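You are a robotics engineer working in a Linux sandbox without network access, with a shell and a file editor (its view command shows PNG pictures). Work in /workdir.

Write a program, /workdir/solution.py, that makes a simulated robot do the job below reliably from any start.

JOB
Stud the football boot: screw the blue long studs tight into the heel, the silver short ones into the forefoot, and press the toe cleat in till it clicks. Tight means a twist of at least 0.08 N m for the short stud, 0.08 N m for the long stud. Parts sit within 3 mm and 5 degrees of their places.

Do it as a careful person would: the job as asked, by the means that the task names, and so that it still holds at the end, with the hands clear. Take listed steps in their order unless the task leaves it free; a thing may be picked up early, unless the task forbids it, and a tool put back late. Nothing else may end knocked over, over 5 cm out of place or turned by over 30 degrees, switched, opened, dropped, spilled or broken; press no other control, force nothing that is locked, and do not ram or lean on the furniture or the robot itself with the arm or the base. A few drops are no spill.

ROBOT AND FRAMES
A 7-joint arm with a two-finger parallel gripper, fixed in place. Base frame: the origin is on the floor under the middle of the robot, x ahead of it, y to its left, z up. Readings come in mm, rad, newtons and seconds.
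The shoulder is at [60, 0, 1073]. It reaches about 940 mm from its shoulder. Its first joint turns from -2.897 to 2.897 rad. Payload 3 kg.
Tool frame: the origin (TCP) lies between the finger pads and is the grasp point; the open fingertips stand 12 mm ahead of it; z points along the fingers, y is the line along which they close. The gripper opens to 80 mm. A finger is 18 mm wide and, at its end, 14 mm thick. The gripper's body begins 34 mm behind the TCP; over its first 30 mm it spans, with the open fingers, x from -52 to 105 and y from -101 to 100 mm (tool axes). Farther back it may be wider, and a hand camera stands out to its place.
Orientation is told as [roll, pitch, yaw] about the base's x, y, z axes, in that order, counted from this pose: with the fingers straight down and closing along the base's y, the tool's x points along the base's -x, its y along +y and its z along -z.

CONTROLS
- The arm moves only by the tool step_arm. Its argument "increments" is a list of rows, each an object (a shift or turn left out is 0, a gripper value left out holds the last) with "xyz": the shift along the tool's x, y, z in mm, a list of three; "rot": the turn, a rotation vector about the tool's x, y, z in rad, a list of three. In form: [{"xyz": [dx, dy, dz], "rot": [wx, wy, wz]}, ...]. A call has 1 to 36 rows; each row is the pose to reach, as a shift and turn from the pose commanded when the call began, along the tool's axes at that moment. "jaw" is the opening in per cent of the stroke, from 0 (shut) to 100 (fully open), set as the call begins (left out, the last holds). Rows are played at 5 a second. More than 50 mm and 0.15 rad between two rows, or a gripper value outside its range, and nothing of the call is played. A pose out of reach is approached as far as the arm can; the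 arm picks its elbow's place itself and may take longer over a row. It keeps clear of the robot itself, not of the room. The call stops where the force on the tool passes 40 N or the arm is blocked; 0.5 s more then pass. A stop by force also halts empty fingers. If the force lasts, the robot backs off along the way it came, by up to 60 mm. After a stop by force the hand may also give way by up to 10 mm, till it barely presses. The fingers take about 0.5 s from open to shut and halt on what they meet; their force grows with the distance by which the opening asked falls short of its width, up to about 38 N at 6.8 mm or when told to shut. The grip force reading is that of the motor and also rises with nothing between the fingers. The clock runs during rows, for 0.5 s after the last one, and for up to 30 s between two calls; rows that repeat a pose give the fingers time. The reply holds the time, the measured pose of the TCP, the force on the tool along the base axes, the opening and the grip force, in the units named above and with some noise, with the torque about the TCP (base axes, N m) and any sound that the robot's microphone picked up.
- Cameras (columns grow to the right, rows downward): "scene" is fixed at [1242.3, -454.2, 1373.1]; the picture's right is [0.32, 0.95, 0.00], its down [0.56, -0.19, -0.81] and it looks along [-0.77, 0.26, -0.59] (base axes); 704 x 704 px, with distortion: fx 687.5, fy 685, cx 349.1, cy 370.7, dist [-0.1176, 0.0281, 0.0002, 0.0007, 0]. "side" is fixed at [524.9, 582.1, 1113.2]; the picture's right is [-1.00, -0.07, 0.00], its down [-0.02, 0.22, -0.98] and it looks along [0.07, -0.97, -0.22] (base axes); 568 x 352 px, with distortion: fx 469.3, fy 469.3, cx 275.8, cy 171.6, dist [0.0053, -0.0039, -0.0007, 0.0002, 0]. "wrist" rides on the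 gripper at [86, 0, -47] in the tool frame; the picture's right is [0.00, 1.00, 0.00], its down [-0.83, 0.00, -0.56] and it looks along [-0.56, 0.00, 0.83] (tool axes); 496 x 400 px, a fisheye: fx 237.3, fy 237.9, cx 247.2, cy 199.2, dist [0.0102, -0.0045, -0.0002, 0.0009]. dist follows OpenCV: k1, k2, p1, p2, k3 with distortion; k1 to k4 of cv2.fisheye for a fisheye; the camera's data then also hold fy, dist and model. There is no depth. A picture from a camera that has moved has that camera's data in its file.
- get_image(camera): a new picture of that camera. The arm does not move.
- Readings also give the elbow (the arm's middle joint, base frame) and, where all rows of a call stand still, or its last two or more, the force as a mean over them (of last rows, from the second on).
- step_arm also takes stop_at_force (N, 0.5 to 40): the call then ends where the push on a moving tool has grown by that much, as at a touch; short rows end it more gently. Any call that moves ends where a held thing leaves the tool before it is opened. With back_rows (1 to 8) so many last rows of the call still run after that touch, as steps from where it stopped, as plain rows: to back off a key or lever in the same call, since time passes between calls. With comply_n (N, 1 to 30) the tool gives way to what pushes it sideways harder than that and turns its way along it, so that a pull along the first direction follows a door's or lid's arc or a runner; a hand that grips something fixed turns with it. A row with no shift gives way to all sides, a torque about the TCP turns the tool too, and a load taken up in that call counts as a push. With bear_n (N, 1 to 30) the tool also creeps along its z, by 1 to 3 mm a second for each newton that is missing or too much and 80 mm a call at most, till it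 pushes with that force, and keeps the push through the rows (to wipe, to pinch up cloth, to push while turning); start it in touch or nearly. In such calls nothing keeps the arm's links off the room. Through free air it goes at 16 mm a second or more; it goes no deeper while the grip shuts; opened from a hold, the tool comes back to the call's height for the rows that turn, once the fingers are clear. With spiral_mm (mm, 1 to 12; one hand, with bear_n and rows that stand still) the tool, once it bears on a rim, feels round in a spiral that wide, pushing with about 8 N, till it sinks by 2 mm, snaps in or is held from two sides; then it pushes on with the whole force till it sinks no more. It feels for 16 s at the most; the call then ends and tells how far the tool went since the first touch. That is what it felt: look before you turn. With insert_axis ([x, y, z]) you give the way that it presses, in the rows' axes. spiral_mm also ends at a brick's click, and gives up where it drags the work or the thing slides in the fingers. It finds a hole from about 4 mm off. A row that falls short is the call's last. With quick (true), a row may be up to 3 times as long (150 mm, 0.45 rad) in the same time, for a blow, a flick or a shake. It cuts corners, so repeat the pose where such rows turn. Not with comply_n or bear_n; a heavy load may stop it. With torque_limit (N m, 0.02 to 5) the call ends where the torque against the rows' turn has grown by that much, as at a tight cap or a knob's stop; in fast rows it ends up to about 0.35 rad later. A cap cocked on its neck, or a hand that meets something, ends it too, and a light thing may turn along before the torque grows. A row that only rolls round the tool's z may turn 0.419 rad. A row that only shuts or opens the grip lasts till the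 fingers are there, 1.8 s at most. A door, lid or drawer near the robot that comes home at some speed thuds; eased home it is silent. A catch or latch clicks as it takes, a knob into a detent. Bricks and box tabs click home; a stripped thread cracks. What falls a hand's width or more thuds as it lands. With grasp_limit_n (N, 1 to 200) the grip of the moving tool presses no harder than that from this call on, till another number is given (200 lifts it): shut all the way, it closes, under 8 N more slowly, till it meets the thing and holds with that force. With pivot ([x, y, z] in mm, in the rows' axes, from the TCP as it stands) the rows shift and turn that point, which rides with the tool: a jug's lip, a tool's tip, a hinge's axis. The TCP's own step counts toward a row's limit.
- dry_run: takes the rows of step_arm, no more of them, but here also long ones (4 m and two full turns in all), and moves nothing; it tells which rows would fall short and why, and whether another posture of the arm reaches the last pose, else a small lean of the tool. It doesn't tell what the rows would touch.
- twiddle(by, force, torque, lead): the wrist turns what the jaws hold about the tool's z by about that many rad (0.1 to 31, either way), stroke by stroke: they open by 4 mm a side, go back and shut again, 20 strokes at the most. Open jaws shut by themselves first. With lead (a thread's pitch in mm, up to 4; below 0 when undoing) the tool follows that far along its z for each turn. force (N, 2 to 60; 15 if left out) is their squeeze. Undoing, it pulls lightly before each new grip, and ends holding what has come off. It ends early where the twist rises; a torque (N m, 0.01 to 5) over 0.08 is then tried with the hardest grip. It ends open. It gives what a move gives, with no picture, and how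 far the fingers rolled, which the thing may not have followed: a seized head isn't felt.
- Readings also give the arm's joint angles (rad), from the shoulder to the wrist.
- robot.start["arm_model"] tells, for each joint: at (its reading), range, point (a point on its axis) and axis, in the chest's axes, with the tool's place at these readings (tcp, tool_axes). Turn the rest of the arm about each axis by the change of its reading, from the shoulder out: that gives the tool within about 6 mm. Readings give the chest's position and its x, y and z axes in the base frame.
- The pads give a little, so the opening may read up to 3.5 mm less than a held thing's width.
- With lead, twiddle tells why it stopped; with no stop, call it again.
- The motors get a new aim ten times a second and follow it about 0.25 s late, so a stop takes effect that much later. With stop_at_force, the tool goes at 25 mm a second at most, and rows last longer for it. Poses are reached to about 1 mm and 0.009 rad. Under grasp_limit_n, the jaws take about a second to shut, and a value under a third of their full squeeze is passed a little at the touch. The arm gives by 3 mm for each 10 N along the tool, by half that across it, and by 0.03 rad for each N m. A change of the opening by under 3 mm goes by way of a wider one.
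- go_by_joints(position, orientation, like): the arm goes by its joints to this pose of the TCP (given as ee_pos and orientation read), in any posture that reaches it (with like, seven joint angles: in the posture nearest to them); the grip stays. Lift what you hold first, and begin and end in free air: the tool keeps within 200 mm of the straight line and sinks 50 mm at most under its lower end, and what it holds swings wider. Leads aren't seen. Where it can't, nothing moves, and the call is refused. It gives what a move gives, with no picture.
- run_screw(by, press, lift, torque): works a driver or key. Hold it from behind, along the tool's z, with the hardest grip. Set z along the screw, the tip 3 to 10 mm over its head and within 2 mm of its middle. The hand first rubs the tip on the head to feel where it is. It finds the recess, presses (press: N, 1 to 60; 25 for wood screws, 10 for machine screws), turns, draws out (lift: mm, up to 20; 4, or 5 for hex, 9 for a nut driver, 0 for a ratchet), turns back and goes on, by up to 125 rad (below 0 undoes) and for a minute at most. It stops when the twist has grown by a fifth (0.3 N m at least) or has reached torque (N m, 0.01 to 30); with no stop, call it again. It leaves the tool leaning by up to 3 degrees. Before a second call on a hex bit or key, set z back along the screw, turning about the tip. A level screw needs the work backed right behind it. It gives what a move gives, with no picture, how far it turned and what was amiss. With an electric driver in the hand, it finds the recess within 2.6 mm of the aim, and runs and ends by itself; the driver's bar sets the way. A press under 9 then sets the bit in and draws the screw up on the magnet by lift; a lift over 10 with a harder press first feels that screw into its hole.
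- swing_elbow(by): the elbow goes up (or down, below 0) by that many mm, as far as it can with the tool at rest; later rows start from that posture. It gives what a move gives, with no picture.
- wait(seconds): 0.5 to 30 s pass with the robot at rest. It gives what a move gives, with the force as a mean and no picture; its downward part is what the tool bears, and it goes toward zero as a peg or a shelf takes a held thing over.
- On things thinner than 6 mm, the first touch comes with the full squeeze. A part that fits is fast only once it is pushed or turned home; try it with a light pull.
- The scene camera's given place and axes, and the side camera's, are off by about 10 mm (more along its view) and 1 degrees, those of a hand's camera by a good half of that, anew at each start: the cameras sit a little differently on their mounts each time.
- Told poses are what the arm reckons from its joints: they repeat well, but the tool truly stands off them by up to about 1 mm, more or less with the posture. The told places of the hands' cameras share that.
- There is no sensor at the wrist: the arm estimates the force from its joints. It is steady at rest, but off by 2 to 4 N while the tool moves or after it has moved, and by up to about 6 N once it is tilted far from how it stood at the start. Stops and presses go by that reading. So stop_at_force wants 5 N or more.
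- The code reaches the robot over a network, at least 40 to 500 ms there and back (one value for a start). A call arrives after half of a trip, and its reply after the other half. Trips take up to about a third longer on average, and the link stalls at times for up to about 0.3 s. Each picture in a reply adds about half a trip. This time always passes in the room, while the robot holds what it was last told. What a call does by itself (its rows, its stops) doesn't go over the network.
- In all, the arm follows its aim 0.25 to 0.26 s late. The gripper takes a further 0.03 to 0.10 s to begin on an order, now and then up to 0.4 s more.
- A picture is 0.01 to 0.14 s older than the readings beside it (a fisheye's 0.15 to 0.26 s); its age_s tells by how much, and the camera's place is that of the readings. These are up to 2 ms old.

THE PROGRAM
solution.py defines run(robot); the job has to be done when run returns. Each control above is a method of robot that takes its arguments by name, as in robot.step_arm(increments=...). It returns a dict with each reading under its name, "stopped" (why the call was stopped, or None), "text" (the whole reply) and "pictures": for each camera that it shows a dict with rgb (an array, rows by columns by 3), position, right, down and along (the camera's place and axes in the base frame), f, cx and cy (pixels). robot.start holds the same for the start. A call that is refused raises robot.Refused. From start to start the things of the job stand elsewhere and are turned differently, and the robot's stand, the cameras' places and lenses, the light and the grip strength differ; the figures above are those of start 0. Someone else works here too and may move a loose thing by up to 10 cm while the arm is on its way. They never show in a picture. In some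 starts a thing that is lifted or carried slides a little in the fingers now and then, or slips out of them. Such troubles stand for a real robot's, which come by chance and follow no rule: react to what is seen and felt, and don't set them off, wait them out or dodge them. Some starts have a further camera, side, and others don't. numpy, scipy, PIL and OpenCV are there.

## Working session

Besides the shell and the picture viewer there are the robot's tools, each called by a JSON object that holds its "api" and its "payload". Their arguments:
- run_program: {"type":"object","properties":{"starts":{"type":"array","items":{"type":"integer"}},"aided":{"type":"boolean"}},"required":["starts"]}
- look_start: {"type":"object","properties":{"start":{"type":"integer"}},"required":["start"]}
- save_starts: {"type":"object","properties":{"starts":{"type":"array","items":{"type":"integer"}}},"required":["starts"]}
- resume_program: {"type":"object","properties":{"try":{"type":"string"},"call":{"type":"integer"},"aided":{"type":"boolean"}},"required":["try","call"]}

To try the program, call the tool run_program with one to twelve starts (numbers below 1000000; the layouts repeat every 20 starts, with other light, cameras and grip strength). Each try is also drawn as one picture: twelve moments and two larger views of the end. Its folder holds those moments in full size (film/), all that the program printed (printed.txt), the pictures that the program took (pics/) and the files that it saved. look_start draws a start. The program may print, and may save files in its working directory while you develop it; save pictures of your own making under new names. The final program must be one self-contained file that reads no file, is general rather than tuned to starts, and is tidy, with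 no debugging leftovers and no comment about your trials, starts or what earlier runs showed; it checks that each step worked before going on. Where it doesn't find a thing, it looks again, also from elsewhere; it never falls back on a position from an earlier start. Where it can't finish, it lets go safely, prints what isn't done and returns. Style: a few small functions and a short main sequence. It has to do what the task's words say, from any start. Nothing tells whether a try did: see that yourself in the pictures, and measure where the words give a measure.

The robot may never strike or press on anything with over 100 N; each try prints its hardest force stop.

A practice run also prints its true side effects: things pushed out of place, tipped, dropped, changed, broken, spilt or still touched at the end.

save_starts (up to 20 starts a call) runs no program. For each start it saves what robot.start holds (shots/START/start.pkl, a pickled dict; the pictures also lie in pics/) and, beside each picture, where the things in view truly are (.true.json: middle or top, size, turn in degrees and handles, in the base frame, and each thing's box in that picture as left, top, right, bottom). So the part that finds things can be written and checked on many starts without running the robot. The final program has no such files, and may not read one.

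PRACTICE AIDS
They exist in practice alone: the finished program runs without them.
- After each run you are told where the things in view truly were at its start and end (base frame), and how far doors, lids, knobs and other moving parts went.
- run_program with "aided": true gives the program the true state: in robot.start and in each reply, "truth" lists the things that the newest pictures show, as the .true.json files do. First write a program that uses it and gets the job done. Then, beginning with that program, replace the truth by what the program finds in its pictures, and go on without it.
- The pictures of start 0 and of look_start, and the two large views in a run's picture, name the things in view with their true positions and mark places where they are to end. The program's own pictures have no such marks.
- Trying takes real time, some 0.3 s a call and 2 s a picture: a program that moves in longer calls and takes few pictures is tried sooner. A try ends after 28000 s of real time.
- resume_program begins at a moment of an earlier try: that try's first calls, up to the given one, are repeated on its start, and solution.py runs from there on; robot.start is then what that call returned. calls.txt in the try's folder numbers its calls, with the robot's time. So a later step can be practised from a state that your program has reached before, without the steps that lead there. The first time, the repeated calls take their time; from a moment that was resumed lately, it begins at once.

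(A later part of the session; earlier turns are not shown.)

```bash
cd /workdir && cat eng.py && cat srch.py && cat exp2.py
```

```text
from vis import *
from scipy.spatial import ConvexHull
from scipy.optimize import minimize
def ring(r, z, n=24, half=0., phase=0.):
    a = (np.arange(n)+.5)*2*np.pi/n + phase
    return np.c_[r*np.cos(a), r*np.sin(a)+half*np.sign(np.sin(a)), np.full(n, z)]
class Shape:
    def __init__(s, *pieces, step=1.5):
        s.hulls=[]; rows=[]
        for k, rings in enumerate(pieces):
            h = ConvexHull(np.vstack(rings)); s.hulls.append(np.unique(h.equations.round(6),axis=0))
            for i, near in enumerate(h.neighbors):
                for m, j in enumerate(near):
                    n1, n2 = h.equations[i,:3], h.equations[j,:3]
                    if j > i and n1@n2 < 0.9995:
                        a, b = h.points[np.delete(h.simplices[i], m)]; L=np.linalg.norm(b-a); n=int(np.ceil(L/step))
                        rows += [np.r_[a+(b-a)*t, (b-a)/n, n1, n2, k] for t in (np.arange(n)+.5)/n]
        r=np.array(rows); s.P, s.T, s.N1, s.N2, s.k = r[:,:3], r[:,3:6], r[:,6:9], r[:,9:12], r[:,12]
        s.sharp = (s.N1*s.N2).sum(1) < 0.87
        s.V = np.vstack([np.vstack(p) for p in pieces])
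        s.D = [s.P@H[:,:3].T + H[:,3] for H in s.hulls]
    def edges(s, eye):
        v = unit(eye - s.P.mean(0))
        a, b = s.N1@v > 0, s.N2@v > 0
        i = np.flatnonzero((a != b) | (a & b & s.sharp))
        keep = np.ones(len(i), bool)
        for k, (H, D) in enumerate(zip(s.hulls, s.D)):
            nv = H[:,:3]@v + 1e-9; t = -(D[i]+0.02)/nv
            keep &= (s.k[i]==k) | (np.maximum(t[:, nv<0].max(1), 0) > t[:, nv>0].min(1))
        i = i[keep]
        return s.P[i], s.T[i]
def stud(body, hexh=8., rt=5., rb=7.9, pin=5.5, rp=2.4):
    return Shape([ring(rp,0,12), ring(rp,pin,12)], [ring(9.24,pin,6), ring(9.24,pin+hexh,6)], [ring(rb,pin+hexh), ring(rt,pin+body)])
def cleat():
    def oct(w,l,c,z): return np.array([[sx*a,sy*b,z] for sx in (-1,1) for sy in (-1,1) for a,b in ((w,l-c),(w-c,l))],float)
    return Shape([ring(3,0,12,8), ring(3,6,12,8)], [ring(6,6,16,8), ring(6,12,16,8), oct(2.5,11,0.1,20)])
def field(img, s1=0.8, s2=2.5, eps=0.012):
    L = cv2.GaussianBlur(np.log(img.astype(np.float32)+20), (0,0), s1)
    gx, gy = cv2.Sobel(L,-1,1,0)/8, cv2.Sobel(L,-1,0,1)/8
    xx, yy, xy = (gx*gx).mean(2), (gy*gy).mean(2), (gx*gy).mean(2)
    n = cv2.GaussianBlur(xx+yy,(0,0),s2) + eps**2
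    return np.dstack([(xx-yy)/n, 2*xy/n])
def body_pose(t):
    """truth -> (R, origin) assuming yaw = local x heading"""
    pass
def draw(view, shape, R, o, img, c, sc, col=(0,255,255)):
    P,T = shape.edges(R.T@(view.c-o))
    for u in view.project(P@R.T+o):
        cv2.circle(img, tuple(np.round((u-c)*sc+img.shape[0]/2-.5).astype(int)), 1, col, -1)
def crop(view, P, n=64, sc=4):
    c = view.project(P)
    w = cv2.getRectSubPix(view.rgb.copy(), (n,n), tuple(map(float,c)))
    w = cv2.resize(w,None,fx=sc,fy=sc,interpolation=cv2.INTER_CUBIC)[:,:,::-1]
    return np.ascontiguousarray((255*(np.clip(w/max(np.percentile(w,99),1),0,1))**0.8).astype(np.uint8)), c
from eng import *
def slab(w,l,r,z): 
    a=(np.arange(16)+.5)*np.pi/8
    return np.c_[r*np.cos(a)+(w-r)*np.sign(np.cos(a)), r*np.sin(a)+(l-r)*np.sign(np.sin(a)), np.full(16,z)]
def cleat(tw=2.8,tl=11,th=6,bh=15,r=3.3,uw=3.2,ul=11):
    return Shape([slab(tw-.6,tl-.6,1.5,0), slab(tw,tl,1.8,1.2), slab(tw,tl,1.8,th)], [slab(6,14,r,th), slab(6,14,r,bh), slab(uw,ul,.5,20)])
KINDS={'short':(stud(13),[0,40,90,122,180]),'long':(stud(18),[0,40,90,107,180]),'cleat':(cleat(),[0,90,180])}
def prep(v):
    if not hasattr(v,'F'): v.F=field(v.rgb); v.Fb=cv2.GaussianBlur(v.F,(0,0),0.8)
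    return v
def sees(v,P):
    u=v.project(P); 
    return 22<u[1] and (u[1]<245 or abs(u[0]-247)<55 and u[1]<335) and np.hypot(u[0]-247,u[1]-199)<235
def place(shape,tilt,head,xy,floor):
    R=Rz(head)@Ry(np.radians(tilt)); mid=np.array([0,0,shape.V[:,2].max()/2])
    o=np.r_[xy-(R@mid)[:2], floor-(shape.V@R[2]).min()]
    return R,o
def match(shape,R,o,views,n,step,floor,coarse=False,beta=0.45):
    g=np.arange(-n,n+1)*step; D=np.stack(np.meshgrid(g,g,indexing='ij'),-1).reshape(-1,2)
    tot=0; wsum=0
    for v in views:
        P,T=shape.edges(R.T@(v.c-o)); P=P@R.T+o; k=P[:,2]>floor-.2; P=P[k]; T=T[k]@R.T
        u=v.project(np.vstack([P-T/2,P+T/2,P.mean(0)+[[0,0,0],[1,0,0],[0,1,0]]])); m=len(P)
        t=u[m:2*m]-u[:m]; w=np.hypot(*t.T); a=2*np.arctan2(t[:,1],t[:,0])
        c=u[:m]+t/2; d2=((c[:,None]-c)**2).sum(-1)
        w=w/np.maximum(1,(np.exp(-d2/8)*np.maximum(np.cos(a[:,None]-a),0))@w/5.0)
        uv=((u[:m]+t/2)[None]+(D@(u[-2:]-u[-3]))[:,None]).astype(np.float32)
        F=cv2.remap(v.Fb if coarse else v.F,uv,None,cv2.INTER_LINEAR)
        S=(np.clip(-F[...,0]*np.cos(a)-F[...,1]*np.sin(a),-.5,1.6)-beta)@w
        S=S.reshape(2*n+1,-1)
        if not coarse: S=0.5*S+0.5*cv2.dilate(S,np.ones((3,3)))
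        tot=tot+S; wsum+=w.sum()
    i=tot.argmax()
    return tot.flat[i], D[i], tot.flat[i]/wsum+beta
def search(kind,xy,views,floor=720,beta=0.45):
    shape,tilts=KINDS[kind]; out=[]
    for tilt in tilts:
        span=360 if tilt%180 else 180 if kind=='cleat' else 60
        c=[(match(shape,*place(shape,tilt,h,xy,floor),views,5,1.,floor,True,beta),h) for h in np.radians(np.arange(0,span,12))]
        (s,d,q),h0=max(c,key=lambda x:x[0][0])
        c=[(match(shape,*place(shape,tilt,h,xy+d,floor),views,4,.35,floor,False,beta),h) for h in h0+np.radians(np.arange(-9,10,3))]
        (s,d2,q),h=max(c,key=lambda x:x[0][0])
        out.append((s,q,kind,tilt,h,xy+d+d2))
    return sorted(out,key=lambda x:-x[0])
if __name__=='__main__':
    import sys
    FX=pickle.load(open('fix.pkl','rb')); rng=np.random.default_rng(0)
    for s in FX:
        L=load(s); E=[]
        for i,t in enumerate(truth(s)[1:8]):
            if s==15 and i==5: continue
            kind={'short stud':'short','long stud':'long','toe cleat':'cleat'}[t['name']]
            c=np.array(t['centre']); floor=720 if c[2]<735 else 736 if kind=='cleat' else 730.5
            line=f"{s} {kind:5s} {t['tilt']:3d}"
            for tag in (f'part{i}',):
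                V=[prep(v) for v in (View(l['pic'],FX[s]) for l in L if l['tag']==tag) if sees(v,c)]
                r=search(kind,c[:2]+rng.uniform(-3,3,2),V,floor)
                line+=f" | n{len(V)} {r[0][3]:3d}{' ' if r[0][3]==t['tilt'] else '!'} {r[0][0]:4.0f} q{r[0][1]:.2f} 2nd {r[1][3]:3d} {r[1][0]/r[0][0]:.2f} e{np.linalg.norm(r[0][5]-c[:2]):.1f} h{np.degrees(r[0][4]):.0f}"
            az=azimuth(c); 
            if r[0][3]!=t['tilt'] or r[1][0]/r[0][0]>.5: print(line,t['yaw'])
            E.append((Rz(-az)[:2,:2]@(r[0][5]-c[:2])))
        print(s,'err radial,tang',np.mean(E,0).round(1),np.std(E,0).round(1))
import numpy as np, cv2, pickle, time
from scipy.spatial.transform import Rotation as Rot
VERB = False
UP = np.array([0., 0., 1.])
R0 = np.diag([-1., 1., -1.])
SHOULDER = np.array([60., 0., 1073.])
def unit(v): return v / np.linalg.norm(v, axis=-1, keepdims=True)
def turn(v): return Rot.from_rotvec(v).as_matrix()
def Rz(a): return turn([0,0,a])
def Ry(a): return turn([0,a,0])
def Rx(a): return turn([a,0,0])
def tool(yaw, pitch=0.): return Rz(yaw) @ Ry(pitch) @ R0
def azimuth(p): return np.arctan2(p[1]-SHOULDER[1], p[0]-SHOULDER[0])
def split(p, R):
    """lean (rotation vector) and roll of the tool, counted from the arm's plane"""
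    M = Rz(-azimuth(p)) @ R @ R0
    ax = np.cross(UP, M[:,2]); n = np.linalg.norm(ax)
    lean = ax / max(n,1e-9) * np.arctan2(n, M[2,2])
    N = turn(-lean) @ M
    roll = (np.arctan2(N[1,0], N[0,0]) + 2.356) % (2*np.pi) - 2.356
    return lean, roll
def join(p, lean, roll): return Rz(azimuth(p)) @ turn(lean) @ Rz(roll) @ R0
def posture(p, R):
    z = R[:,2]; q = p - 207.1*z; v = q - SHOULDER
    d = unit(v - (v@z)*z); w = q - 88*d
    L = np.linalg.norm(w-SHOULDER); u = (w-SHOULDER)/L
    a = (326.6**2 - 392.8**2 + L*L)/(2*L); h = np.sqrt(max(326.6**2-a*a, 0))
    f = w - (SHOULDER + a*u + h*unit(-z + (z@u)*u))
    q6 = np.arctan2(f@d, f@z) - 0.211
    q7 = (np.arctan2(d@R[:,1], -d@R[:,0]) + 3.927) % (2*np.pi) - 3.927
    return w, SHOULDER + a*u + h*unit(UP - u[2]*u), L, q6, q7
def reachable(p, R, far=708):
    w, e, L, q6, q7 = posture(p, R)
    return L < far and q6 > -0.5 and -3.4 < q7 < 1.8
class Arm:
    def __init__(s, robot):
        s.robot = robot; s.r = robot.start; s.log=[]
    @property
    def p(s): return np.array(s.r['ee_pos'], float)
    @property
    def R(s): return Rot.from_euler('xyz', s.r['orientation']).as_matrix() @ R0
    def line(s, p0, Ra, p1, Rb, step=40.):
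        (l0, r0), (l1, r1) = split(p0, Ra), split(p1, Rb)
        ang = np.linalg.norm(l1-l0) + abs(r1-r0) + abs(azimuth(p1)-azimuth(p0))
        n = int(max(np.ceil(np.linalg.norm(p1-p0)/step), np.ceil(ang/0.13), 1))
        return [(p0+(p1-p0)*t, join(p0+(p1-p0)*t, l0+(l1-l0)*t, r0+(r1-r0)*t)) for t in np.arange(1,n+1)/n]
    def play(s, poses, **kw):
        for k in range(0, len(poses), 22):
            p, R = s.p, s.R
            rows = [dict(xyz=list(R.T@(q-p)), rot=list(Rot.from_matrix(R.T@Q).as_rotvec())) for q, Q in poses[k:k+22]]
            s.r = s.robot.step_arm(increments=rows, **kw)
            if s.r['stopped']: break
        return s.r
    def move(s, p, R=None, step=40., **kw):
        R = s.R if R is None else R
        p = np.array(p, float)
        s.play(s.line(s.p, s.R, p, R, step), **kw)
        if VERB or np.linalg.norm(s.p-p) > 4: print('move', np.round(p,1), 'err', np.round(s.p-p,2), 'rot', np.round(Rot.from_matrix(s.R @ R.T).as_rotvec(),4), (s.r['stopped'] or '')[:60], 'F', s.r['contact_force'], 'w', s.r['gripper_width'], 't', s.r['clock'])
        return s.r
    def shot(s, tag='', cam='wrist'):
        r = s.robot.get_image(camera=cam)
        s.log.append(dict(tag=tag, cam=cam, pic=r['pictures'][cam], p=s.p, R=s.R, width=s.r['gripper_width'], q=s.r['joint angles'], truth=r.get('truth')))
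        return r
    def save(s):
        pickle.dump(s.log, open('log.pkl','wb'))
import numpy as np, cv2, pickle, glob
class View:
    def __init__(s, pic, fix=None):
        s.pic = pic; s.rgb = pic['rgb']
        s.A0 = np.array([pic['right'], pic['down'], pic['along']], float).T
        u,_,vt = np.linalg.svd(s.A0); s.A0 = u@vt
        s.c0 = np.array(pic['position'], float)
        s.set(np.zeros(6) if fix is None else fix)
    def set(s, fix):
        s.c = s.c0 + s.A0 @ fix[:3]; s.A = s.A0 @ turn(fix[3:6])
    def project(s, P):
        q = (P - s.c) @ s.A; k = s.pic['dist']
        r = np.hypot(q[...,0], q[...,1]) + 1e-9
        if s.pic['model'] == 'fisheye':
            t = np.arctan2(r, q[...,2]); t2 = t*t
            m = t*(1+t2*(k[0]+t2*(k[1]+t2*(k[2]+t2*k[3]))))/r
        else:
            t2 = np.minimum((r/np.maximum(q[...,2],1))**2, 1.5)
            m = (1+t2*(k[0]+t2*k[1]))/np.maximum(q[...,2],1)
        return np.stack([s.pic['f']*m*q[...,0]+s.pic['cx'], s.pic['fy']*m*q[...,1]+s.pic['cy']], -1)
    def warp(s, P, img=None, interp=cv2.INTER_LINEAR):
        uv = s.project(P).astype(np.float32)
        return cv2.remap(s.rgb if img is None else img, uv[...,0], uv[...,1], interp)
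def grid(c, hx, hy, res, yaw=0.):
    X, Y = np.meshgrid(np.arange(-hx, hx+1e-6, res), np.arange(hy, -hy-1e-6, -res))
    return np.stack([X, Y, 0*X], -1) @ Rz(yaw).T + c
from scipy.optimize import least_squares
import sys
SOCK = np.array([[-90.2,26.8,0],[-90.2,-26.8,0],[19,33,0],[19,-35,0],[73.2,37.4,0],[73.2,-32.8,0.]])
def edge_field(img, s1=0.8, s2=2.5, eps=0.012):
    L = cv2.GaussianBlur(np.log(img.astype(np.float32)+20), (0,0), s1)
    gx, gy = cv2.Sobel(L,-1,1,0)/8, cv2.Sobel(L,-1,0,1)/8
    xx, yy, xy = (gx*gx).mean(2), (gy*gy).mean(2), (gx*gy).mean(2)
    n = cv2.GaussianBlur(xx+yy,(0,0),s2) + eps**2
    return np.dstack([(xx-yy)/n, 2*xy/n])
def ring_response(view, G, res, radii=(5.3,)):
    w = view.warp(G, interp=cv2.INTER_CUBIC)
    F = edge_field(w, 0.5/res, 1.5/res, 0.015*res)
    k = np.arange(-8/res, 8/res+.1)*res; X,Y = np.meshgrid(k,k); r=np.hypot(X,Y); a=np.arctan2(Y,X)
    ring = sum(np.exp(-((r-q)/0.45)**2) for q in radii); ring/=ring.sum()
    S = cv2.filter2D(F[...,0],-1,ring*np.cos(2*a)) + cv2.filter2D(F[...,1],-1,ring*np.sin(2*a))
    return S, w
def peak(S, i, j, n):
    i0,j0=max(i-n,1),max(j-n,1)
    sub=S[i0:min(i+n+1,S.shape[0]-1), j0:min(j+n+1,S.shape[1]-1)]
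    a,b=np.unravel_index(sub.argmax(), sub.shape); i,j=i0+a,j0+b
    f=lambda l,c,r: 0.5*(l-r)/min(l-2*c+r,-1e-6)
    return i+np.clip(f(*S[i-1:i+2,j]),-1,1), j+np.clip(f(*S[i,j-1:j+2]),-1,1), S[i,j]
def sockets(view, c, yaw, reach=20, res=0.5, radii=(5.3,)):
    G = grid(c, 150, 85, res, yaw)
    S,w = ring_response(view, G, res, radii)
    D = cv2.dilate(S, np.ones((9,9)))
    n=int(reach/res); best=(-1,)
    for sc in (np.arange(.84,1.19,.03) if reach>10 else [1]):
      for da in (np.radians([-6,-3,0,3,6]) if reach>10 else [0]):
        Q=sc*SOCK@Rz(da).T
        ij = np.round(np.c_[85-Q[:,1], 150+Q[:,0]]/res).astype(int)
        tot = sum(D[i-n:i+n+1, j-n:j+n+1] for i,j in ij)
        if tot.max()>best[0]: best=(tot.max(), ij+np.array(np.unravel_index(tot.argmax(), tot.shape))-n)
    out=[]
    for k,(i,j) in enumerate(best[1]):
        a,b,v = peak(S,i,j,int(3/res))
        P = c + Rz(yaw)@[b*res-150, 85-a*res, 0]
        out.append((k, view.project(P), v))
    return out
from scipy.spatial import ConvexHull
from scipy.optimize import minimize
def ring(r, z, n=24, half=0., phase=0.):
    a = (np.arange(n)+.5)*2*np.pi/n + phase
    return np.c_[r*np.cos(a), r*np.sin(a)+half*np.sign(np.sin(a)), np.full(n, z)]
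class Shape:
    def __init__(s, *pieces, step=1.5):
        s.hulls=[]; rows=[]
        for k, rings in enumerate(pieces):
            h = ConvexHull(np.vstack(rings)); s.hulls.append(np.unique(h.equations.round(6),axis=0))
            for i, near in enumerate(h.neighbors):
                for m, j in enumerate(near):
                    n1, n2 = h.equations[i,:3], h.equations[j,:3]
                    if j > i and n1@n2 < 0.9995:
                        a, b = h.points[np.delete(h.simplices[i], m)]; L=np.linalg.norm(b-a); n=int(np.ceil(L/step))
                        rows += [np.r_[a+(b-a)*t, (b-a)/n, n1, n2, k] for t in (np.arange(n)+.5)/n]
        r=np.array(rows); s.P, s.T, s.N1, s.N2, s.k = r[:,:3], r[:,3:6], r[:,6:9], r[:,9:12], r[:,12]
        s.sharp = (s.N1*s.N2).sum(1) < 0.87
        s.V = np.vstack([np.vstack(p) for p in pieces])
        s.D = [s.P@H[:,:3].T + H[:,3] for H in s.hulls]
    def edges(s, eye):
        v = unit(eye - s.P.mean(0))
        a, b = s.N1@v > 0, s.N2@v > 0
        i = np.flatnonzero((a != b) | (a & b & s.sharp))
        keep = np.ones(len(i), bool)
        for k, (H, D) in enumerate(zip(s.hulls, s.D)):
            nv = H[:,:3]@v + 1e-9; t = -(D[i]+0.02)/nv
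            keep &= (s.k[i]==k) | (np.maximum(t[:, nv<0].max(1), 0) > t[:, nv>0].min(1))
        i = i[keep]
        return s.P[i], s.T[i]
def stud(body, hexh=8., rt=5., rb=7.9, pin=5.5, rp=2.4):
    return Shape([ring(rp,0,12), ring(rp,pin,12)], [ring(9.24,pin,6), ring(9.24,pin+hexh,6)], [ring(rb,pin+hexh), ring(rt,pin+body)])
def cleat():
    def oct(w,l,c,z): return np.array([[sx*a,sy*b,z] for sx in (-1,1) for sy in (-1,1) for a,b in ((w,l-c),(w-c,l))],float)
    return Shape([ring(3,0,12,8), ring(3,6,12,8)], [ring(6,6,16,8), ring(6,12,16,8), oct(2.5,11,0.1,20)])
def field(img, s1=0.8, s2=2.5, eps=0.012):
    L = cv2.GaussianBlur(np.log(img.astype(np.float32)+20), (0,0), s1)
    gx, gy = cv2.Sobel(L,-1,1,0)/8, cv2.Sobel(L,-1,0,1)/8
    xx, yy, xy = (gx*gx).mean(2), (gy*gy).mean(2), (gx*gy).mean(2)
    n = cv2.GaussianBlur(xx+yy,(0,0),s2) + eps**2
    return np.dstack([(xx-yy)/n, 2*xy/n])
def body_pose(t):
    """truth -> (R, origin) assuming yaw = local x heading"""
    pass
def draw(view, shape, R, o, img, c, sc, col=(0,255,255)):
    P,T = shape.edges(R.T@(view.c-o))
    for u in view.project(P@R.T+o):
        cv2.circle(img, tuple(np.round((u-c)*sc+img.shape[0]/2-.5).astype(int)), 1, col, -1)
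def crop(view, P, n=64, sc=4):
    c = view.project(P)
    w = cv2.getRectSubPix(view.rgb.copy(), (n,n), tuple(map(float,c)))
    w = cv2.resize(w,None,fx=sc,fy=sc,interpolation=cv2.INTER_CUBIC)[:,:,::-1]
    return np.ascontiguousarray((255*(np.clip(w/max(np.percentile(w,99),1),0,1))**0.8).astype(np.uint8)), c
def slab(w,l,r,z): 
    a=(np.arange(16)+.5)*np.pi/8
    return np.c_[r*np.cos(a)+(w-r)*np.sign(np.cos(a)), r*np.sin(a)+(l-r)*np.sign(np.sin(a)), np.full(16,z)]
def cleat(tw=2.8,tl=11,th=6,bh=15,r=3.3,uw=3.2,ul=11):
    return Shape([slab(tw-.6,tl-.6,1.5,0), slab(tw,tl,1.8,1.2), slab(tw,tl,1.8,th)], [slab(6,14,r,th), slab(6,14,r,bh), slab(uw,ul,.5,20)])
KINDS={'short':(stud(13),[0,40,90,122,180]),'long':(stud(18),[0,40,90,107,180]),'cleat':(cleat(),[0,90,180])}
def prep(v):
    if not hasattr(v,'F'): v.F=field(v.rgb); v.Fb=cv2.GaussianBlur(v.F,(0,0),0.8)
    return v
def sees(v,P):
    u=v.project(P); 
    return 22<u[1] and (u[1]<245 or abs(u[0]-247)<55 and u[1]<335) and np.hypot(u[0]-247,u[1]-199)<235
def place(shape,tilt,head,xy,floor):
    R=Rz(head)@Ry(np.radians(tilt)); mid=np.array([0,0,shape.V[:,2].max()/2])
    o=np.r_[xy-(R@mid)[:2], floor-(shape.V@R[2]).min()]
    return R,o
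def match(shape,R,o,views,n,step,floor,coarse=False,beta=0.45):
    g=np.arange(-n,n+1)*step; D=np.stack(np.meshgrid(g,g,indexing='ij'),-1).reshape(-1,2)
    tot=0; wsum=0
    for v in views:
        P,T=shape.edges(R.T@(v.c-o)); P=P@R.T+o; k=P[:,2]>floor-.2; P=P[k]; T=T[k]@R.T
        u=v.project(np.vstack([P-T/2,P+T/2,P.mean(0)+[[0,0,0],[1,0,0],[0,1,0]]])); m=len(P)
        t=u[m:2*m]-u[:m]; w=np.hypot(*t.T); a=2*np.arctan2(t[:,1],t[:,0])
        c=u[:m]+t/2; d2=((c[:,None]-c)**2).sum(-1)
        w=w/np.maximum(1,(np.exp(-d2/8)*np.maximum(np.cos(a[:,None]-a),0))@w/5.0)
        uv=((u[:m]+t/2)[None]+(D@(u[-2:]-u[-3]))[:,None]).astype(np.float32)
        F=cv2.remap(v.Fb if coarse else v.F,uv,None,cv2.INTER_LINEAR)
        S=(np.clip(-F[...,0]*np.cos(a)-F[...,1]*np.sin(a),-.5,1.6)-beta)@w
        S=S.reshape(2*n+1,-1)
        if not coarse: S=0.5*S+0.5*cv2.dilate(S,np.ones((3,3)))
        tot=tot+S; wsum+=w.sum()
    i=tot.argmax()
    return tot.flat[i], D[i], tot.flat[i]/wsum+beta
def search(kind,xy,views,floor=720,beta=0.45):
    shape,tilts=KINDS[kind]; out=[]
    for tilt in tilts:
        span=360 if tilt%180 else 180 if kind=='cleat' else 60
        c=[(match(shape,*place(shape,tilt,h,xy,floor),views,5,1.,floor,True,beta),h) for h in np.radians(np.arange(0,span,12))]
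        (s,d,q),h0=max(c,key=lambda x:x[0][0])
        c=[(match(shape,*place(shape,tilt,h,xy+d,floor),views,4,.35,floor,False,beta),h) for h in h0+np.radians(np.arange(-9,10,3))]
        (s,d2,q),h=max(c,key=lambda x:x[0][0])
        out.append((s,q,kind,tilt,h,xy+d+d2))
    return sorted(out,key=lambda x:-x[0])

d=np.radians
def lean(head, th):
    """tool pointing along head when th>0 (camera up); th<0: camera down, pointing the other way"""
    return Rz(head+np.pi) @ Ry(th) @ R0
def calib(a, c, yaw):
    V=[]
    for roll, t in [(-90,(40,0,110)), (-90,(0,0,70)), (0,(10,0,130)), (0,(-20,30,70)), (90,(40,0,110)), (180,(60,0,110)), (180,(0,0,70))]:
        R = Rz(azimuth(c)+d(roll)) @ R0
        p = c - R @ np.array(t, float)
        while not reachable(p, R, 700): p -= 5*unit(p-SHOULDER)*[1,1,0]
        a.move(p, R, jaw=100); V.append(View(a.shot('boot')['pictures']['wrist']))
    x=np.r_[np.zeros(6), (c+SOCK@Rz(yaw).T).ravel()]
    for it in range(3):
        obs=[[o for o in sockets(v,c,yaw,28 if it==0 else 4,radii=(3.7,5.3)) if o[2]>0.35] for v in V]
        def f(x):
            r=[[(x[8:24:3].mean()-865)*3]]
            for v,o in zip(V,obs):
                v.set(x[:6])
                if o: r.append((v.project(x[6:24].reshape(6,3)[[a[0] for a in o]])-[a[1] for a in o]).ravel())
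            return np.concatenate(r)
        x=least_squares(f,x,loss='soft_l1',f_scale=0.5,x_scale=np.r_[1,1,1,.005,.005,.005,np.ones(18)]).x; r=f(x)
        P=x[6:24].reshape(6,3); c[2]=P[:,2].mean()
    print('fix',x[:6].round(4).tolist(),np.median(np.abs(r)).round(2), P.round(1).tolist())
    return x[:6], P
def brief(r): return ' | '.join(l for l in r['text'].split('\n') if not l.startswith(('chest','elbow','joint','stops so','mean f'))).replace("; the commanded pose now lies on the row's line, as far along as the tool got",'')
def settle(a,p,R):
    a.move(p,R)
    for k in range(2):
        if np.linalg.norm(a.p-p)>0.4 or Rot.from_matrix(a.R@R.T).magnitude()>0.005: a.move(p,R)
def go(a,p,R,z=830,**kw):
    if a.p[2]<z-5: a.move([*a.p[:2],z])
    a.move([*p[:2],z],R,**kw); a.r=a.robot.swing_elbow(by=200)
def inspect(a,fix,kind,xy,floor=720,rolls=(0,90)):
    V=[]; c=np.array([*xy,730.])
    for roll in rolls:
        R=tool(azimuth(c)+d(roll)); p=np.r_[c[:2]-25*R[:2,0],790.]
        while not reachable(p, R, 705): p -= 5*unit(p-SHOULDER)*[1,1,0]
        if a.p[2]<785: a.move([*a.p[:2],790])
        a.move(p,R,jaw=100); V.append(prep(View(a.shot('part')['pictures']['wrist'],fix)))
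    r=search(kind,np.array(xy,float),V,floor)[0]
    print('seen',kind,r[3],'q',round(r[1],2),'head',round(np.degrees(r[4])),r[5].round(1))
    return place(KINDS[kind][0],r[3],r[4],r[5],floor)
def near(a,xy,name):
    T=[t for t in a.shot('t')['truth'] if name in t['name']]
    t=min(T,key=lambda t:np.linalg.norm(np.array(t['centre'][:2])-xy))
    return t['centre'],t['tilt'],t['yaw']
def setdown(a, shape, Rh, oh, R, xy, floor=720, touch=True):
    low=((shape.V@Rh.T+oh)@R.T)[:,2].min()
    p=np.r_[xy-(R@(oh+Rh@[0,0,9.5]))[:2], floor-low]
    go(a,p,R,790); a.move(p+[0,0,12]); settle(a,p+[0,0,3],R)
    r=a.move(p-[0,0,4],R,step=1,stop_at_force=5); print('touch at',(a.p-p).round(1), 'tilt', np.degrees(np.arccos((a.R@Rh)[2,2])).round(1), 'tcp', a.p[2], r['gripper_width'])
def pick(a,Rp,o,R,hold=9.5,dx=0.,jaw=35,floor=720,dz=3.):
    g=o+hold*Rp[:,2]-dx*R[:,0]; h=floor+1.5+12*abs(R[2,2])+9*abs(R[2,0])
    p=g-R[:,2]*max((h-g[2])/-R[2,2],dz)
    go(a,p,R,790,jaw=jaw); a.move(p+[0,0,15]); settle(a,p,R); a.move(a.p,R,jaw=0)
    Rh,oh=a.R.T@Rp,a.R.T@(o-a.p); print('w',a.r['gripper_width'], 'hold in hand',(oh+hold*Rh[:,2]).round(1))
    a.move(a.p+[0,0,40]); a.shot('held')
    return Rh,oh
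```

{"api": "run_program", "payload": {"starts": [60,61,62,63,64,65,66,67,68], "aided": true}}

```text
start 60: the program ran to its end; ended at 63 s after 38 calls; force stops 0; side effects: none; picture: runs/023_start60/film.png
truly, at the start (base frame, mm): football boot middle [746.0, -48.0, 792.0], turned -103.0 degrees; short stud middle [734.0, -434.0, 729.0], turned 177.0 degrees; short stud middle [611.0, -408.0, 729.0], turned 46.0 degrees; short stud middle [648.0, -450.0, 740.0], turned -90.0 degrees; short stud middle [637.0, -546.0, 729.0], turned 72.0 degrees; long stud middle [731.0, -341.0, 732.0], turned -158.0 degrees; long stud middle [744.0, -473.0, 728.0], turned -110.0 degrees; toe cleat middle [649.0, -356.0, 746.0], turned 14.0 degrees
truly, at the end (base frame, mm): football boot middle [746.0, -48.0, 792.0], turned -103.0 degrees; short stud middle [734.0, -434.0, 729.0], turned 177.0 degrees; short stud middle [611.0, -408.0, 729.0], turned 46.0 degrees; short stud middle [648.0, -450.0, 740.0], turned -90.0 degrees; short stud middle [637.0, -546.0, 729.0], turned 72.0 degrees; long stud middle [731.0, -341.0, 732.0], turned -158.0 degrees; long stud middle [744.0, -473.0, 728.0], turned -110.0 degrees; toe cleat middle [649.0, -356.0, 746.0], turned 14.0 degrees; stud block middle [670.0, -430.0, 731.0], turned -90.0 degrees; sponge middle [900.0, -550.0, 736.0]; shoe cleaner spray middle [870.0, -660.0, 832.0], turned -70.0 degrees; brown dusting brush middle [1055.0, -485.0, 737.0], turned -2.0 degrees
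truly, parts that move: shoe cleaner spray trigger turns from 0 (shut) to 20 (open) degrees: -0 at the start, -0 to -0 on the way, -0 at the end
#adjust [3.259, -0.096, 3.42, 0.006, 0.003, -0.011, 745.47, -47.173, 864.974, -0.002, 0.003, -0.018, 0.996] 42 0.27
#adjust [3.19, -0.136, 3.446, 0.006, 0.003, -0.011, 745.472, -47.166, 864.938, -0.0, 0.0, 0.0, 0.996] 42 0.26

start 61: the program ran to its end; ended at 68 s after 38 calls; force stops 0; side effects: none; picture: runs/023_start61/film.png
truly, at the start (base frame, mm): football boot middle [414.0, 445.0, 792.0], turned 71.0 degrees; short stud middle [553.0, 292.0, 729.0], turned 55.0 degrees; short stud middle [494.0, 237.0, 729.0], turned 45.0 degrees; short stud middle [703.0, 209.0, 729.0], turned -125.0 degrees; short stud middle [590.0, 137.0, 729.0], turned 29.0 degrees; long stud middle [617.0, 102.0, 732.0], turned -95.0 degrees; long stud middle [668.0, 118.0, 728.0], turned 62.0 degrees; toe cleat middle [662.0, 230.0, 730.0], turned -43.0 degrees; stud block middle [601.0, 205.0, 731.0], turned -45.0 degrees
truly, at the end (base frame, mm): football boot middle [414.0, 445.0, 792.0], turned 71.0 degrees; short stud middle [553.0, 292.0, 729.0], turned 55.0 degrees; short stud middle [494.0, 237.0, 729.0], turned 45.0 degrees; short stud middle [703.0, 209.0, 729.0], turned -125.0 degrees; short stud middle [590.0, 137.0, 729.0], turned 29.0 degrees; long stud middle [617.0, 102.0, 732.0], turned -95.0 degrees; long stud middle [668.0, 118.0, 728.0], turned 62.0 degrees; toe cleat middle [662.0, 230.0, 730.0], turned -43.0 degrees; stud block middle [601.0, 205.0, 731.0], turned -45.0 degrees; shoe cleaner spray trigger middle [877.0, 197.0, 900.0], turned to -0.0 degrees (shut 0.0, open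 20.0); sponge middle [848.0, 283.0, 736.0]; shoe cleaner spray middle [905.0, 184.0, 832.0], turned -25.0 degrees; brown dusting brush middle [912.0, 439.0, 737.0], turned 43.0 degrees
truly, parts that move: shoe cleaner spray trigger turns from 0 (shut) to 20 (open) degrees: -0 at the start, -0 to -0 on the way, -0 at the end
#adjust [-3.85, 4.669, -4.795, -0.006, -0.006, 0.004, 414.527, 444.266, 864.99, -0.006, -0.001, -0.005, 1.006] 43 0.33
#adjust [-3.794, 4.283, -4.189, -0.006, -0.007, 0.004, 414.532, 444.255, 864.284, -0.0, 0.0, -0.0, 1.006] 43 0.34

start 62: the program ran to its end; ended at 70 s after 38 calls; force stops 0; side effects: none; picture: runs/023_start62/film.png
truly, at the start (base frame, mm): football boot middle [432.0, -441.0, 792.0], turned -41.0 degrees; short stud middle [297.0, -552.0, 729.0], turned 13.0 degrees; short stud middle [156.0, -693.0, 729.0], turned -73.0 degrees; short stud middle [98.0, -622.0, 729.0], turned -106.0 degrees; short stud middle [206.0, -688.0, 729.0], turned -106.0 degrees; long stud middle [263.0, -574.0, 742.0], turned -135.0 degrees; long stud middle [197.0, -509.0, 728.0], turned 82.0 degrees; toe cleat middle [183.0, -602.0, 746.0], turned -81.0 degrees
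truly, at the end (base frame, mm): football boot middle [432.0, -441.0, 792.0], turned -41.0 degrees; short stud middle [297.0, -552.0, 729.0], turned 13.0 degrees; short stud middle [156.0, -693.0, 729.0], turned -73.0 degrees; short stud middle [98.0, -622.0, 729.0], turned -106.0 degrees; short stud middle [206.0, -688.0, 729.0], turned -106.0 degrees; long stud middle [263.0, -574.0, 742.0], turned -135.0 degrees; long stud middle [197.0, -509.0, 728.0], turned 82.0 degrees; toe cleat middle [183.0, -602.0, 746.0], turned -81.0 degrees; stud block middle [205.0, -601.0, 731.0], turned -135.0 degrees; shoe cleaner spray trigger middle [197.0, -877.0, 900.0], turned to -0.0 degrees (shut 0.0, open 20.0); sponge middle [283.0, -849.0, 736.0]; shoe cleaner spray middle [184.0, -905.0, 832.0], turned -115.0 degrees; pale buffing brush middle [308.0, -958.0, 737.0], turned -140.0 degrees; brown dusting brush middle [438.0, -912.0, 737.0], turned -47.0 degrees
truly, parts that move: shoe cleaner spray trigger turns from 0 (shut) to 20 (open) degrees: -0 at the start, -0 to -0 on the way, -0 at the end
#adjust [-2.362, -0.521, -1.173, 0.002, 0.006, 0.01, 430.788, -441.009, 864.994, 0.001, 0.002, 0.013, 0.999] 44 0.19
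#adjust [-2.367, -0.849, -0.691, 0.002, 0.006, 0.01, 430.788, -441.008, 864.412, -0.0, -0.0, 0.0, 0.999] 44 0.2

start 63: the program ran to its end; ended at 78 s after 38 calls; force stops 0; side effects: none; picture: runs/023_start63/film.png
truly, at the start (base frame, mm): football boot middle [80.0, 654.0, 792.0], turned 102.0 degrees; short stud middle [229.0, 681.0, 729.0], turned 89.0 degrees; short stud middle [352.0, 559.0, 729.0], turned -49.0 degrees; short stud middle [264.0, 682.0, 729.0], turned 23.0 degrees; short stud middle [374.0, 677.0, 729.0], turned 47.0 degrees; long stud middle [277.0, 560.0, 732.0], turned 101.0 degrees; long stud middle [443.0, 556.0, 728.0], turned 43.0 degrees; toe cleat middle [333.0, 676.0, 730.0], turned 61.0 degrees; stud block middle [330.0, 620.0, 731.0], turned 0.0 degrees
truly, at the end (base frame, mm): football boot middle [80.0, 654.0, 792.0], turned 102.0 degrees; short stud middle [229.0, 681.0, 729.0], turned 89.0 degrees; short stud middle [352.0, 559.0, 729.0], turned -49.0 degrees; short stud middle [264.0, 682.0, 729.0], turned 23.0 degrees; short stud middle [374.0, 677.0, 729.0], turned 47.0 degrees; long stud middle [277.0, 560.0, 732.0], turned 101.0 degrees; long stud middle [443.0, 556.0, 728.0], turned 43.0 degrees; toe cleat middle [333.0, 676.0, 730.0], turned 61.0 degrees; stud block middle [330.0, 620.0, 731.0], turned 0.0 degrees; shoe cleaner spray trigger middle [531.0, 810.0, 900.0], turned to -0.0 degrees (shut 0.0, open 20.0); sponge middle [450.0, 850.0, 736.0]; shoe cleaner spray middle [560.0, 820.0, 832.0], turned 20.0 degrees; pale buffing brush middle [510.0, 945.0, 737.0], turned -5.0 degrees; brown dusting brush middle [385.0, 1005.0, 737.0], turned 88.0 degrees
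truly, parts that move: shoe cleaner spray trigger turns from 0 (shut) to 20 (open) degrees: -0 at the start, -0 to -0 on the way, -0 at the end
#adjust [0.321, 1.45, -6.926, 0.004, 0.004, 0.005, 80.176, 652.338, 865.015, -0.001, -0.0, -0.007, 0.997] 45 0.11
#adjust [0.296, 1.214, -6.704, 0.004, 0.004, 0.005, 80.17, 652.356, 864.665, 0.0, -0.0, 0.0, 0.997] 45 0.13

start 64: the program ran to its end; ended at 67 s after 38 calls; force stops 0; side effects: none; picture: runs/023_start64/film.png
truly, at the start (base frame, mm): football boot middle [553.0, -14.0, 792.0], turned -136.0 degrees; short stud middle [458.0, -462.0, 729.0], turned 1.0 degrees; short stud middle [583.0, -283.0, 729.0], turned 0.0 degrees; short stud middle [460.0, -315.0, 729.0], turned -96.0 degrees; short stud middle [445.0, -377.0, 729.0], turned -24.0 degrees; long stud middle [449.0, -434.0, 728.0], turned 92.0 degrees; long stud middle [592.0, -381.0, 728.0], turned -136.0 degrees; toe cleat middle [507.0, -280.0, 730.0], turned -32.0 degrees
truly, at the end (base frame, mm): football boot middle [553.0, -14.0, 792.0], turned -136.0 degrees; short stud middle [458.0, -462.0, 729.0], turned 1.0 degrees; short stud middle [583.0, -283.0, 729.0], turned 0.0 degrees; short stud middle [460.0, -315.0, 729.0], turned -96.0 degrees; short stud middle [445.0, -377.0, 729.0], turned -24.0 degrees; long stud middle [449.0, -434.0, 728.0], turned 92.0 degrees; long stud middle [592.0, -381.0, 728.0], turned -136.0 degrees; toe cleat middle [507.0, -280.0, 730.0], turned -32.0 degrees; stud block middle [520.0, -380.0, 731.0], turned -90.0 degrees; shoe cleaner spray trigger middle [710.0, -581.0, 900.0], turned to -0.0 degrees (shut 0.0, open 20.0); sponge middle [750.0, -500.0, 736.0];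 shoe cleaner spray middle [720.0, -610.0, 832.0], turned -70.0 degrees; pale buffing brush middle [845.0, -560.0, 737.0], turned -95.0 degrees; brown dusting brush middle [905.0, -435.0, 737.0], turned -2.0 degrees
truly, parts that move: shoe cleaner spray trigger turns from 0 (shut) to 20 (open) degrees: -0 at the start, -0 to -0 on the way, -0 at the end
#adjust [-4.54, 2.595, -5.488, -0.003, 0.007, -0.007, 553.549, -14.037, 865.0, -0.006, -0.0, -0.062, 0.999] 46 0.29
#adjust [-4.555, 2.371, -5.062, -0.002, 0.007, -0.008, 553.547, -14.02, 864.54, -0.0, -0.0, 0.0, 0.998] 46 0.32

start 65: the program ran to its end; ended at 65 s after 38 calls; force stops 0; side effects: none; picture: runs/023_start65/film.png
truly, at the start (base frame, mm): football boot middle [280.0, 630.0, 794.0], turned -96.0 degrees; short stud middle [479.0, 322.0, 729.0], turned -177.0 degrees; short stud middle [335.0, 334.0, 729.0], turned -82.0 degrees; short stud middle [307.0, 360.0, 729.0], turned 117.0 degrees; short stud middle [407.0, 441.0, 729.0], turned -3.0 degrees; long stud middle [361.0, 464.0, 732.0], turned 170.0 degrees; long stud middle [399.0, 247.0, 732.0], turned 87.0 degrees; toe cleat middle [434.0, 382.0, 746.0], turned 28.0 degrees; shoe cleaner spray trigger middle [665.0, 338.0, 900.0], turned to -0.0 degrees (shut 0.0, open 20.0); stud block middle [389.0, 365.0, 731.0], turned -40.0 degrees; shoe cleaner spray middle [693.0, 326.0, 832.0], turned -25.0 degrees
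truly, at the end (base frame, mm): football boot middle [280.0, 630.0, 794.0], turned -96.0 degrees; short stud middle [479.0, 322.0, 729.0], turned -177.0 degrees; short stud middle [335.0, 334.0, 729.0], turned -82.0 degrees; short stud middle [307.0, 360.0, 729.0], turned 117.0 degrees; short stud middle [407.0, 441.0, 729.0], turned -3.0 degrees; long stud middle [361.0, 464.0, 732.0], turned 170.0 degrees; long stud middle [399.0, 247.0, 732.0], turned 87.0 degrees; toe cleat middle [434.0, 382.0, 746.0], turned 28.0 degrees; stud block middle [389.0, 365.0, 731.0], turned -40.0 degrees; shoe cleaner spray trigger middle [665.0, 338.0, 900.0], turned to -0.0 degrees (shut 0.0, open 20.0); sponge middle [636.0, 425.0, 736.0]; shoe cleaner spray middle [693.0, 326.0, 832.0], turned -25.0 degrees; pale buffing brush middle [746.0, 449.0, 737.0], turned -50.0 degrees; brown dusting brush middle [700.0, 580.0, 737.0], turned 43.0 degrees
truly, parts that move: shoe cleaner spray trigger turns from 0 (shut) to 20 (open) degrees: -0 at the start, -0 to -0 on the way, -0 at the end
#adjust [-2.186, -3.352, -3.743, -0.007, -0.012, 0.001, 280.152, 629.989, 864.986, 0.006, -0.008, 0.0, 1.0] 43 0.29
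#adjust [-2.189, -2.582, -4.883, -0.007, -0.012, 0.001, 280.152, 629.992, 866.369, -0.0, 0.0, 0.0, 1.0] 43 0.29

start 66: the program ran to its end; ended at 71 s after 38 calls; force stops 0; side effects: none; picture: runs/023_start66/film.png
truly, at the start (base frame, mm): football boot middle [26.0, 728.0, 792.0], turned 38.0 degrees; short stud middle [280.0, 658.0, 729.0], turned 110.0 degrees; short stud middle [394.0, 607.0, 729.0], turned -8.0 degrees; short stud middle [400.0, 648.0, 740.0], turned 0.0 degrees; short stud middle [477.0, 675.0, 729.0], turned 72.0 degrees; long stud middle [304.0, 601.0, 728.0], turned -97.0 degrees; long stud middle [475.0, 616.0, 732.0], turned 177.0 degrees; toe cleat middle [425.0, 692.0, 747.0], turned 0.0 degrees
truly, at the end (base frame, mm): football boot middle [26.0, 728.0, 792.0], turned 38.0 degrees; short stud middle [280.0, 658.0, 729.0], turned 110.0 degrees; short stud middle [394.0, 607.0, 729.0], turned -8.0 degrees; short stud middle [400.0, 648.0, 740.0], turned 0.0 degrees; short stud middle [477.0, 675.0, 729.0], turned 72.0 degrees; long stud middle [304.0, 601.0, 728.0], turned -97.0 degrees; long stud middle [475.0, 616.0, 732.0], turned 177.0 degrees; toe cleat middle [425.0, 692.0, 747.0], turned 0.0 degrees; stud block middle [380.0, 670.0, 731.0], turned 0.0 degrees; shoe cleaner spray trigger middle [581.0, 860.0, 900.0], turned to -0.0 degrees (shut 0.0, open 20.0); sponge middle [500.0, 900.0, 736.0]; shoe cleaner spray middle [610.0, 870.0, 832.0], turned 20.0 degrees
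truly, parts that move: shoe cleaner spray trigger turns from 0 (shut) to 20 (open) degrees: -0 at the start, -0 to -0 on the way, -0 at the end
#adjust [-1.829, 1.555, -2.68, 0.001, -0.003, -0.002, 26.984, 728.491, 865.015, 0.002, -0.001, -0.062, 1.007] 44 0.3
#adjust [-1.844, 1.527, -2.637, 0.001, -0.003, -0.002, 26.987, 728.49, 864.969, -0.0, 0.0, 0.0, 1.007] 44 0.31

start 67: the program ran to its end; ended at 79 s after 38 calls; force stops 0; side effects: none; picture: runs/023_start67/film.png
truly, at the start (base frame, mm): football boot middle [715.0, 93.0, 792.0], turned -116.0 degrees; short stud middle [627.0, -385.0, 729.0], turned 93.0 degrees; short stud middle [728.0, -266.0, 729.0], turned 144.0 degrees; short stud middle [613.0, -228.0, 729.0], turned 131.0 degrees; short stud middle [740.0, -187.0, 729.0], turned 48.0 degrees; long stud middle [758.0, -211.0, 728.0], turned -111.0 degrees; long stud middle [692.0, -260.0, 742.0], turned -90.0 degrees; toe cleat middle [611.0, -177.0, 730.0], turned 133.0 degrees
truly, at the end (base frame, mm): football boot middle [715.0, 93.0, 792.0], turned -116.0 degrees; short stud middle [627.0, -385.0, 729.0], turned 93.0 degrees; short stud middle [728.0, -266.0, 729.0], turned 144.0 degrees; short stud middle [613.0, -228.0, 729.0], turned 131.0 degrees; short stud middle [740.0, -187.0, 729.0], turned 48.0 degrees; long stud middle [758.0, -211.0, 728.0], turned -111.0 degrees; long stud middle [692.0, -260.0, 742.0], turned -90.0 degrees; toe cleat middle [611.0, -177.0, 730.0], turned 133.0 degrees; stud block middle [670.0, -280.0, 731.0], turned -90.0 degrees; shoe cleaner spray trigger middle [860.0, -481.0, 900.0], turned to -0.0 degrees (shut 0.0, open 20.0); sponge middle [900.0, -400.0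, 736.0]; shoe cleaner spray middle [870.0, -510.0, 832.0], turned -70.0 degrees; pale buffing brush middle [995.0, -460.0, 737.0], turned -95.0 degrees; brown dusting brush middle [1055.0, -335.0, 737.0], turned -2.0 degrees
truly, parts that move: shoe cleaner spray trigger turns from 0 (shut) to 20 (open) degrees: -0 at the start, -0 to -0 on the way, -0 at the end
#adjust [-2.361, 2.108, -5.785, 0.003, 0.0, 0.004, 716.815, 93.281, 864.988, -0.003, -0.003, -0.043, 1.001] 42 0.18
#adjust [-2.367, 1.897, -5.475, 0.003, 0.0, 0.003, 716.816, 93.283, 864.614, -0.0, -0.0, 0.0, 1.001] 42 0.18

start 68: the program ran to its end; ended at 66 s after 38 calls; force stops 0; side effects: none; picture: runs/023_start68/film.png
truly, at the start (base frame, mm): football boot middle [467.0, 572.0, 792.0], turned 125.0 degrees; short stud middle [668.0, 182.0, 729.0], turned 142.0 degrees; short stud middle [638.0, 219.0, 729.0], turned -3.0 degrees; short stud middle [640.0, 390.0, 729.0], turned 8.0 degrees; short stud middle [623.0, 348.0, 729.0], turned -161.0 degrees; long stud middle [673.0, 332.0, 742.0], turned -48.0 degrees; long stud middle [606.0, 270.0, 728.0], turned 15.0 degrees; toe cleat middle [773.0, 243.0, 746.0], turned -5.0 degrees
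truly, at the end (base frame, mm): football boot middle [467.0, 572.0, 792.0], turned 125.0 degrees; short stud middle [668.0, 182.0, 729.0], turned 142.0 degrees; short stud middle [638.0, 219.0, 729.0], turned -3.0 degrees; short stud middle [640.0, 390.0, 729.0], turned 8.0 degrees; short stud middle [623.0, 348.0, 729.0], turned -161.0 degrees; long stud middle [673.0, 332.0, 742.0], turned -48.0 degrees; long stud middle [606.0, 270.0, 728.0], turned 15.0 degrees; toe cleat middle [773.0, 243.0, 746.0], turned -5.0 degrees; stud block middle [696.0, 273.0, 731.0], turned -48.0 degrees; shoe cleaner spray trigger middle [948.0, 268.0, 900.0], turned to -0.0 degrees (shut 0.0, open 20.0); shoe cleaner spray middle [976.0, 255.0, 832.0], turned -25.0 degrees; sponge middle [919.0, 354.0, 736.0]; pale buffing brush middle [1029.0, 379.0, 737.0], turned -50.0 degrees; brown dusting brush middle [983.0, 510.0, 737.0], turned 43.0 degrees
truly, parts that move: shoe cleaner spray trigger turns from 0 (shut) to 20 (open) degrees: -0 at the start, -0 to -0 on the way, -0 at the end
#adjust [0.176, -1.698, 3.325, 0.002, -0.002, -0.001, 467.32, 571.52, 864.975, 0.001, 0.002, -0.03, 0.997] 42 0.42
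#adjust [0.164, -1.758, 3.419, 0.002, -0.002, -0.001, 467.32, 571.521, 864.868, 0.0, -0.0, 0.0, 0.997] 42 0.42
```

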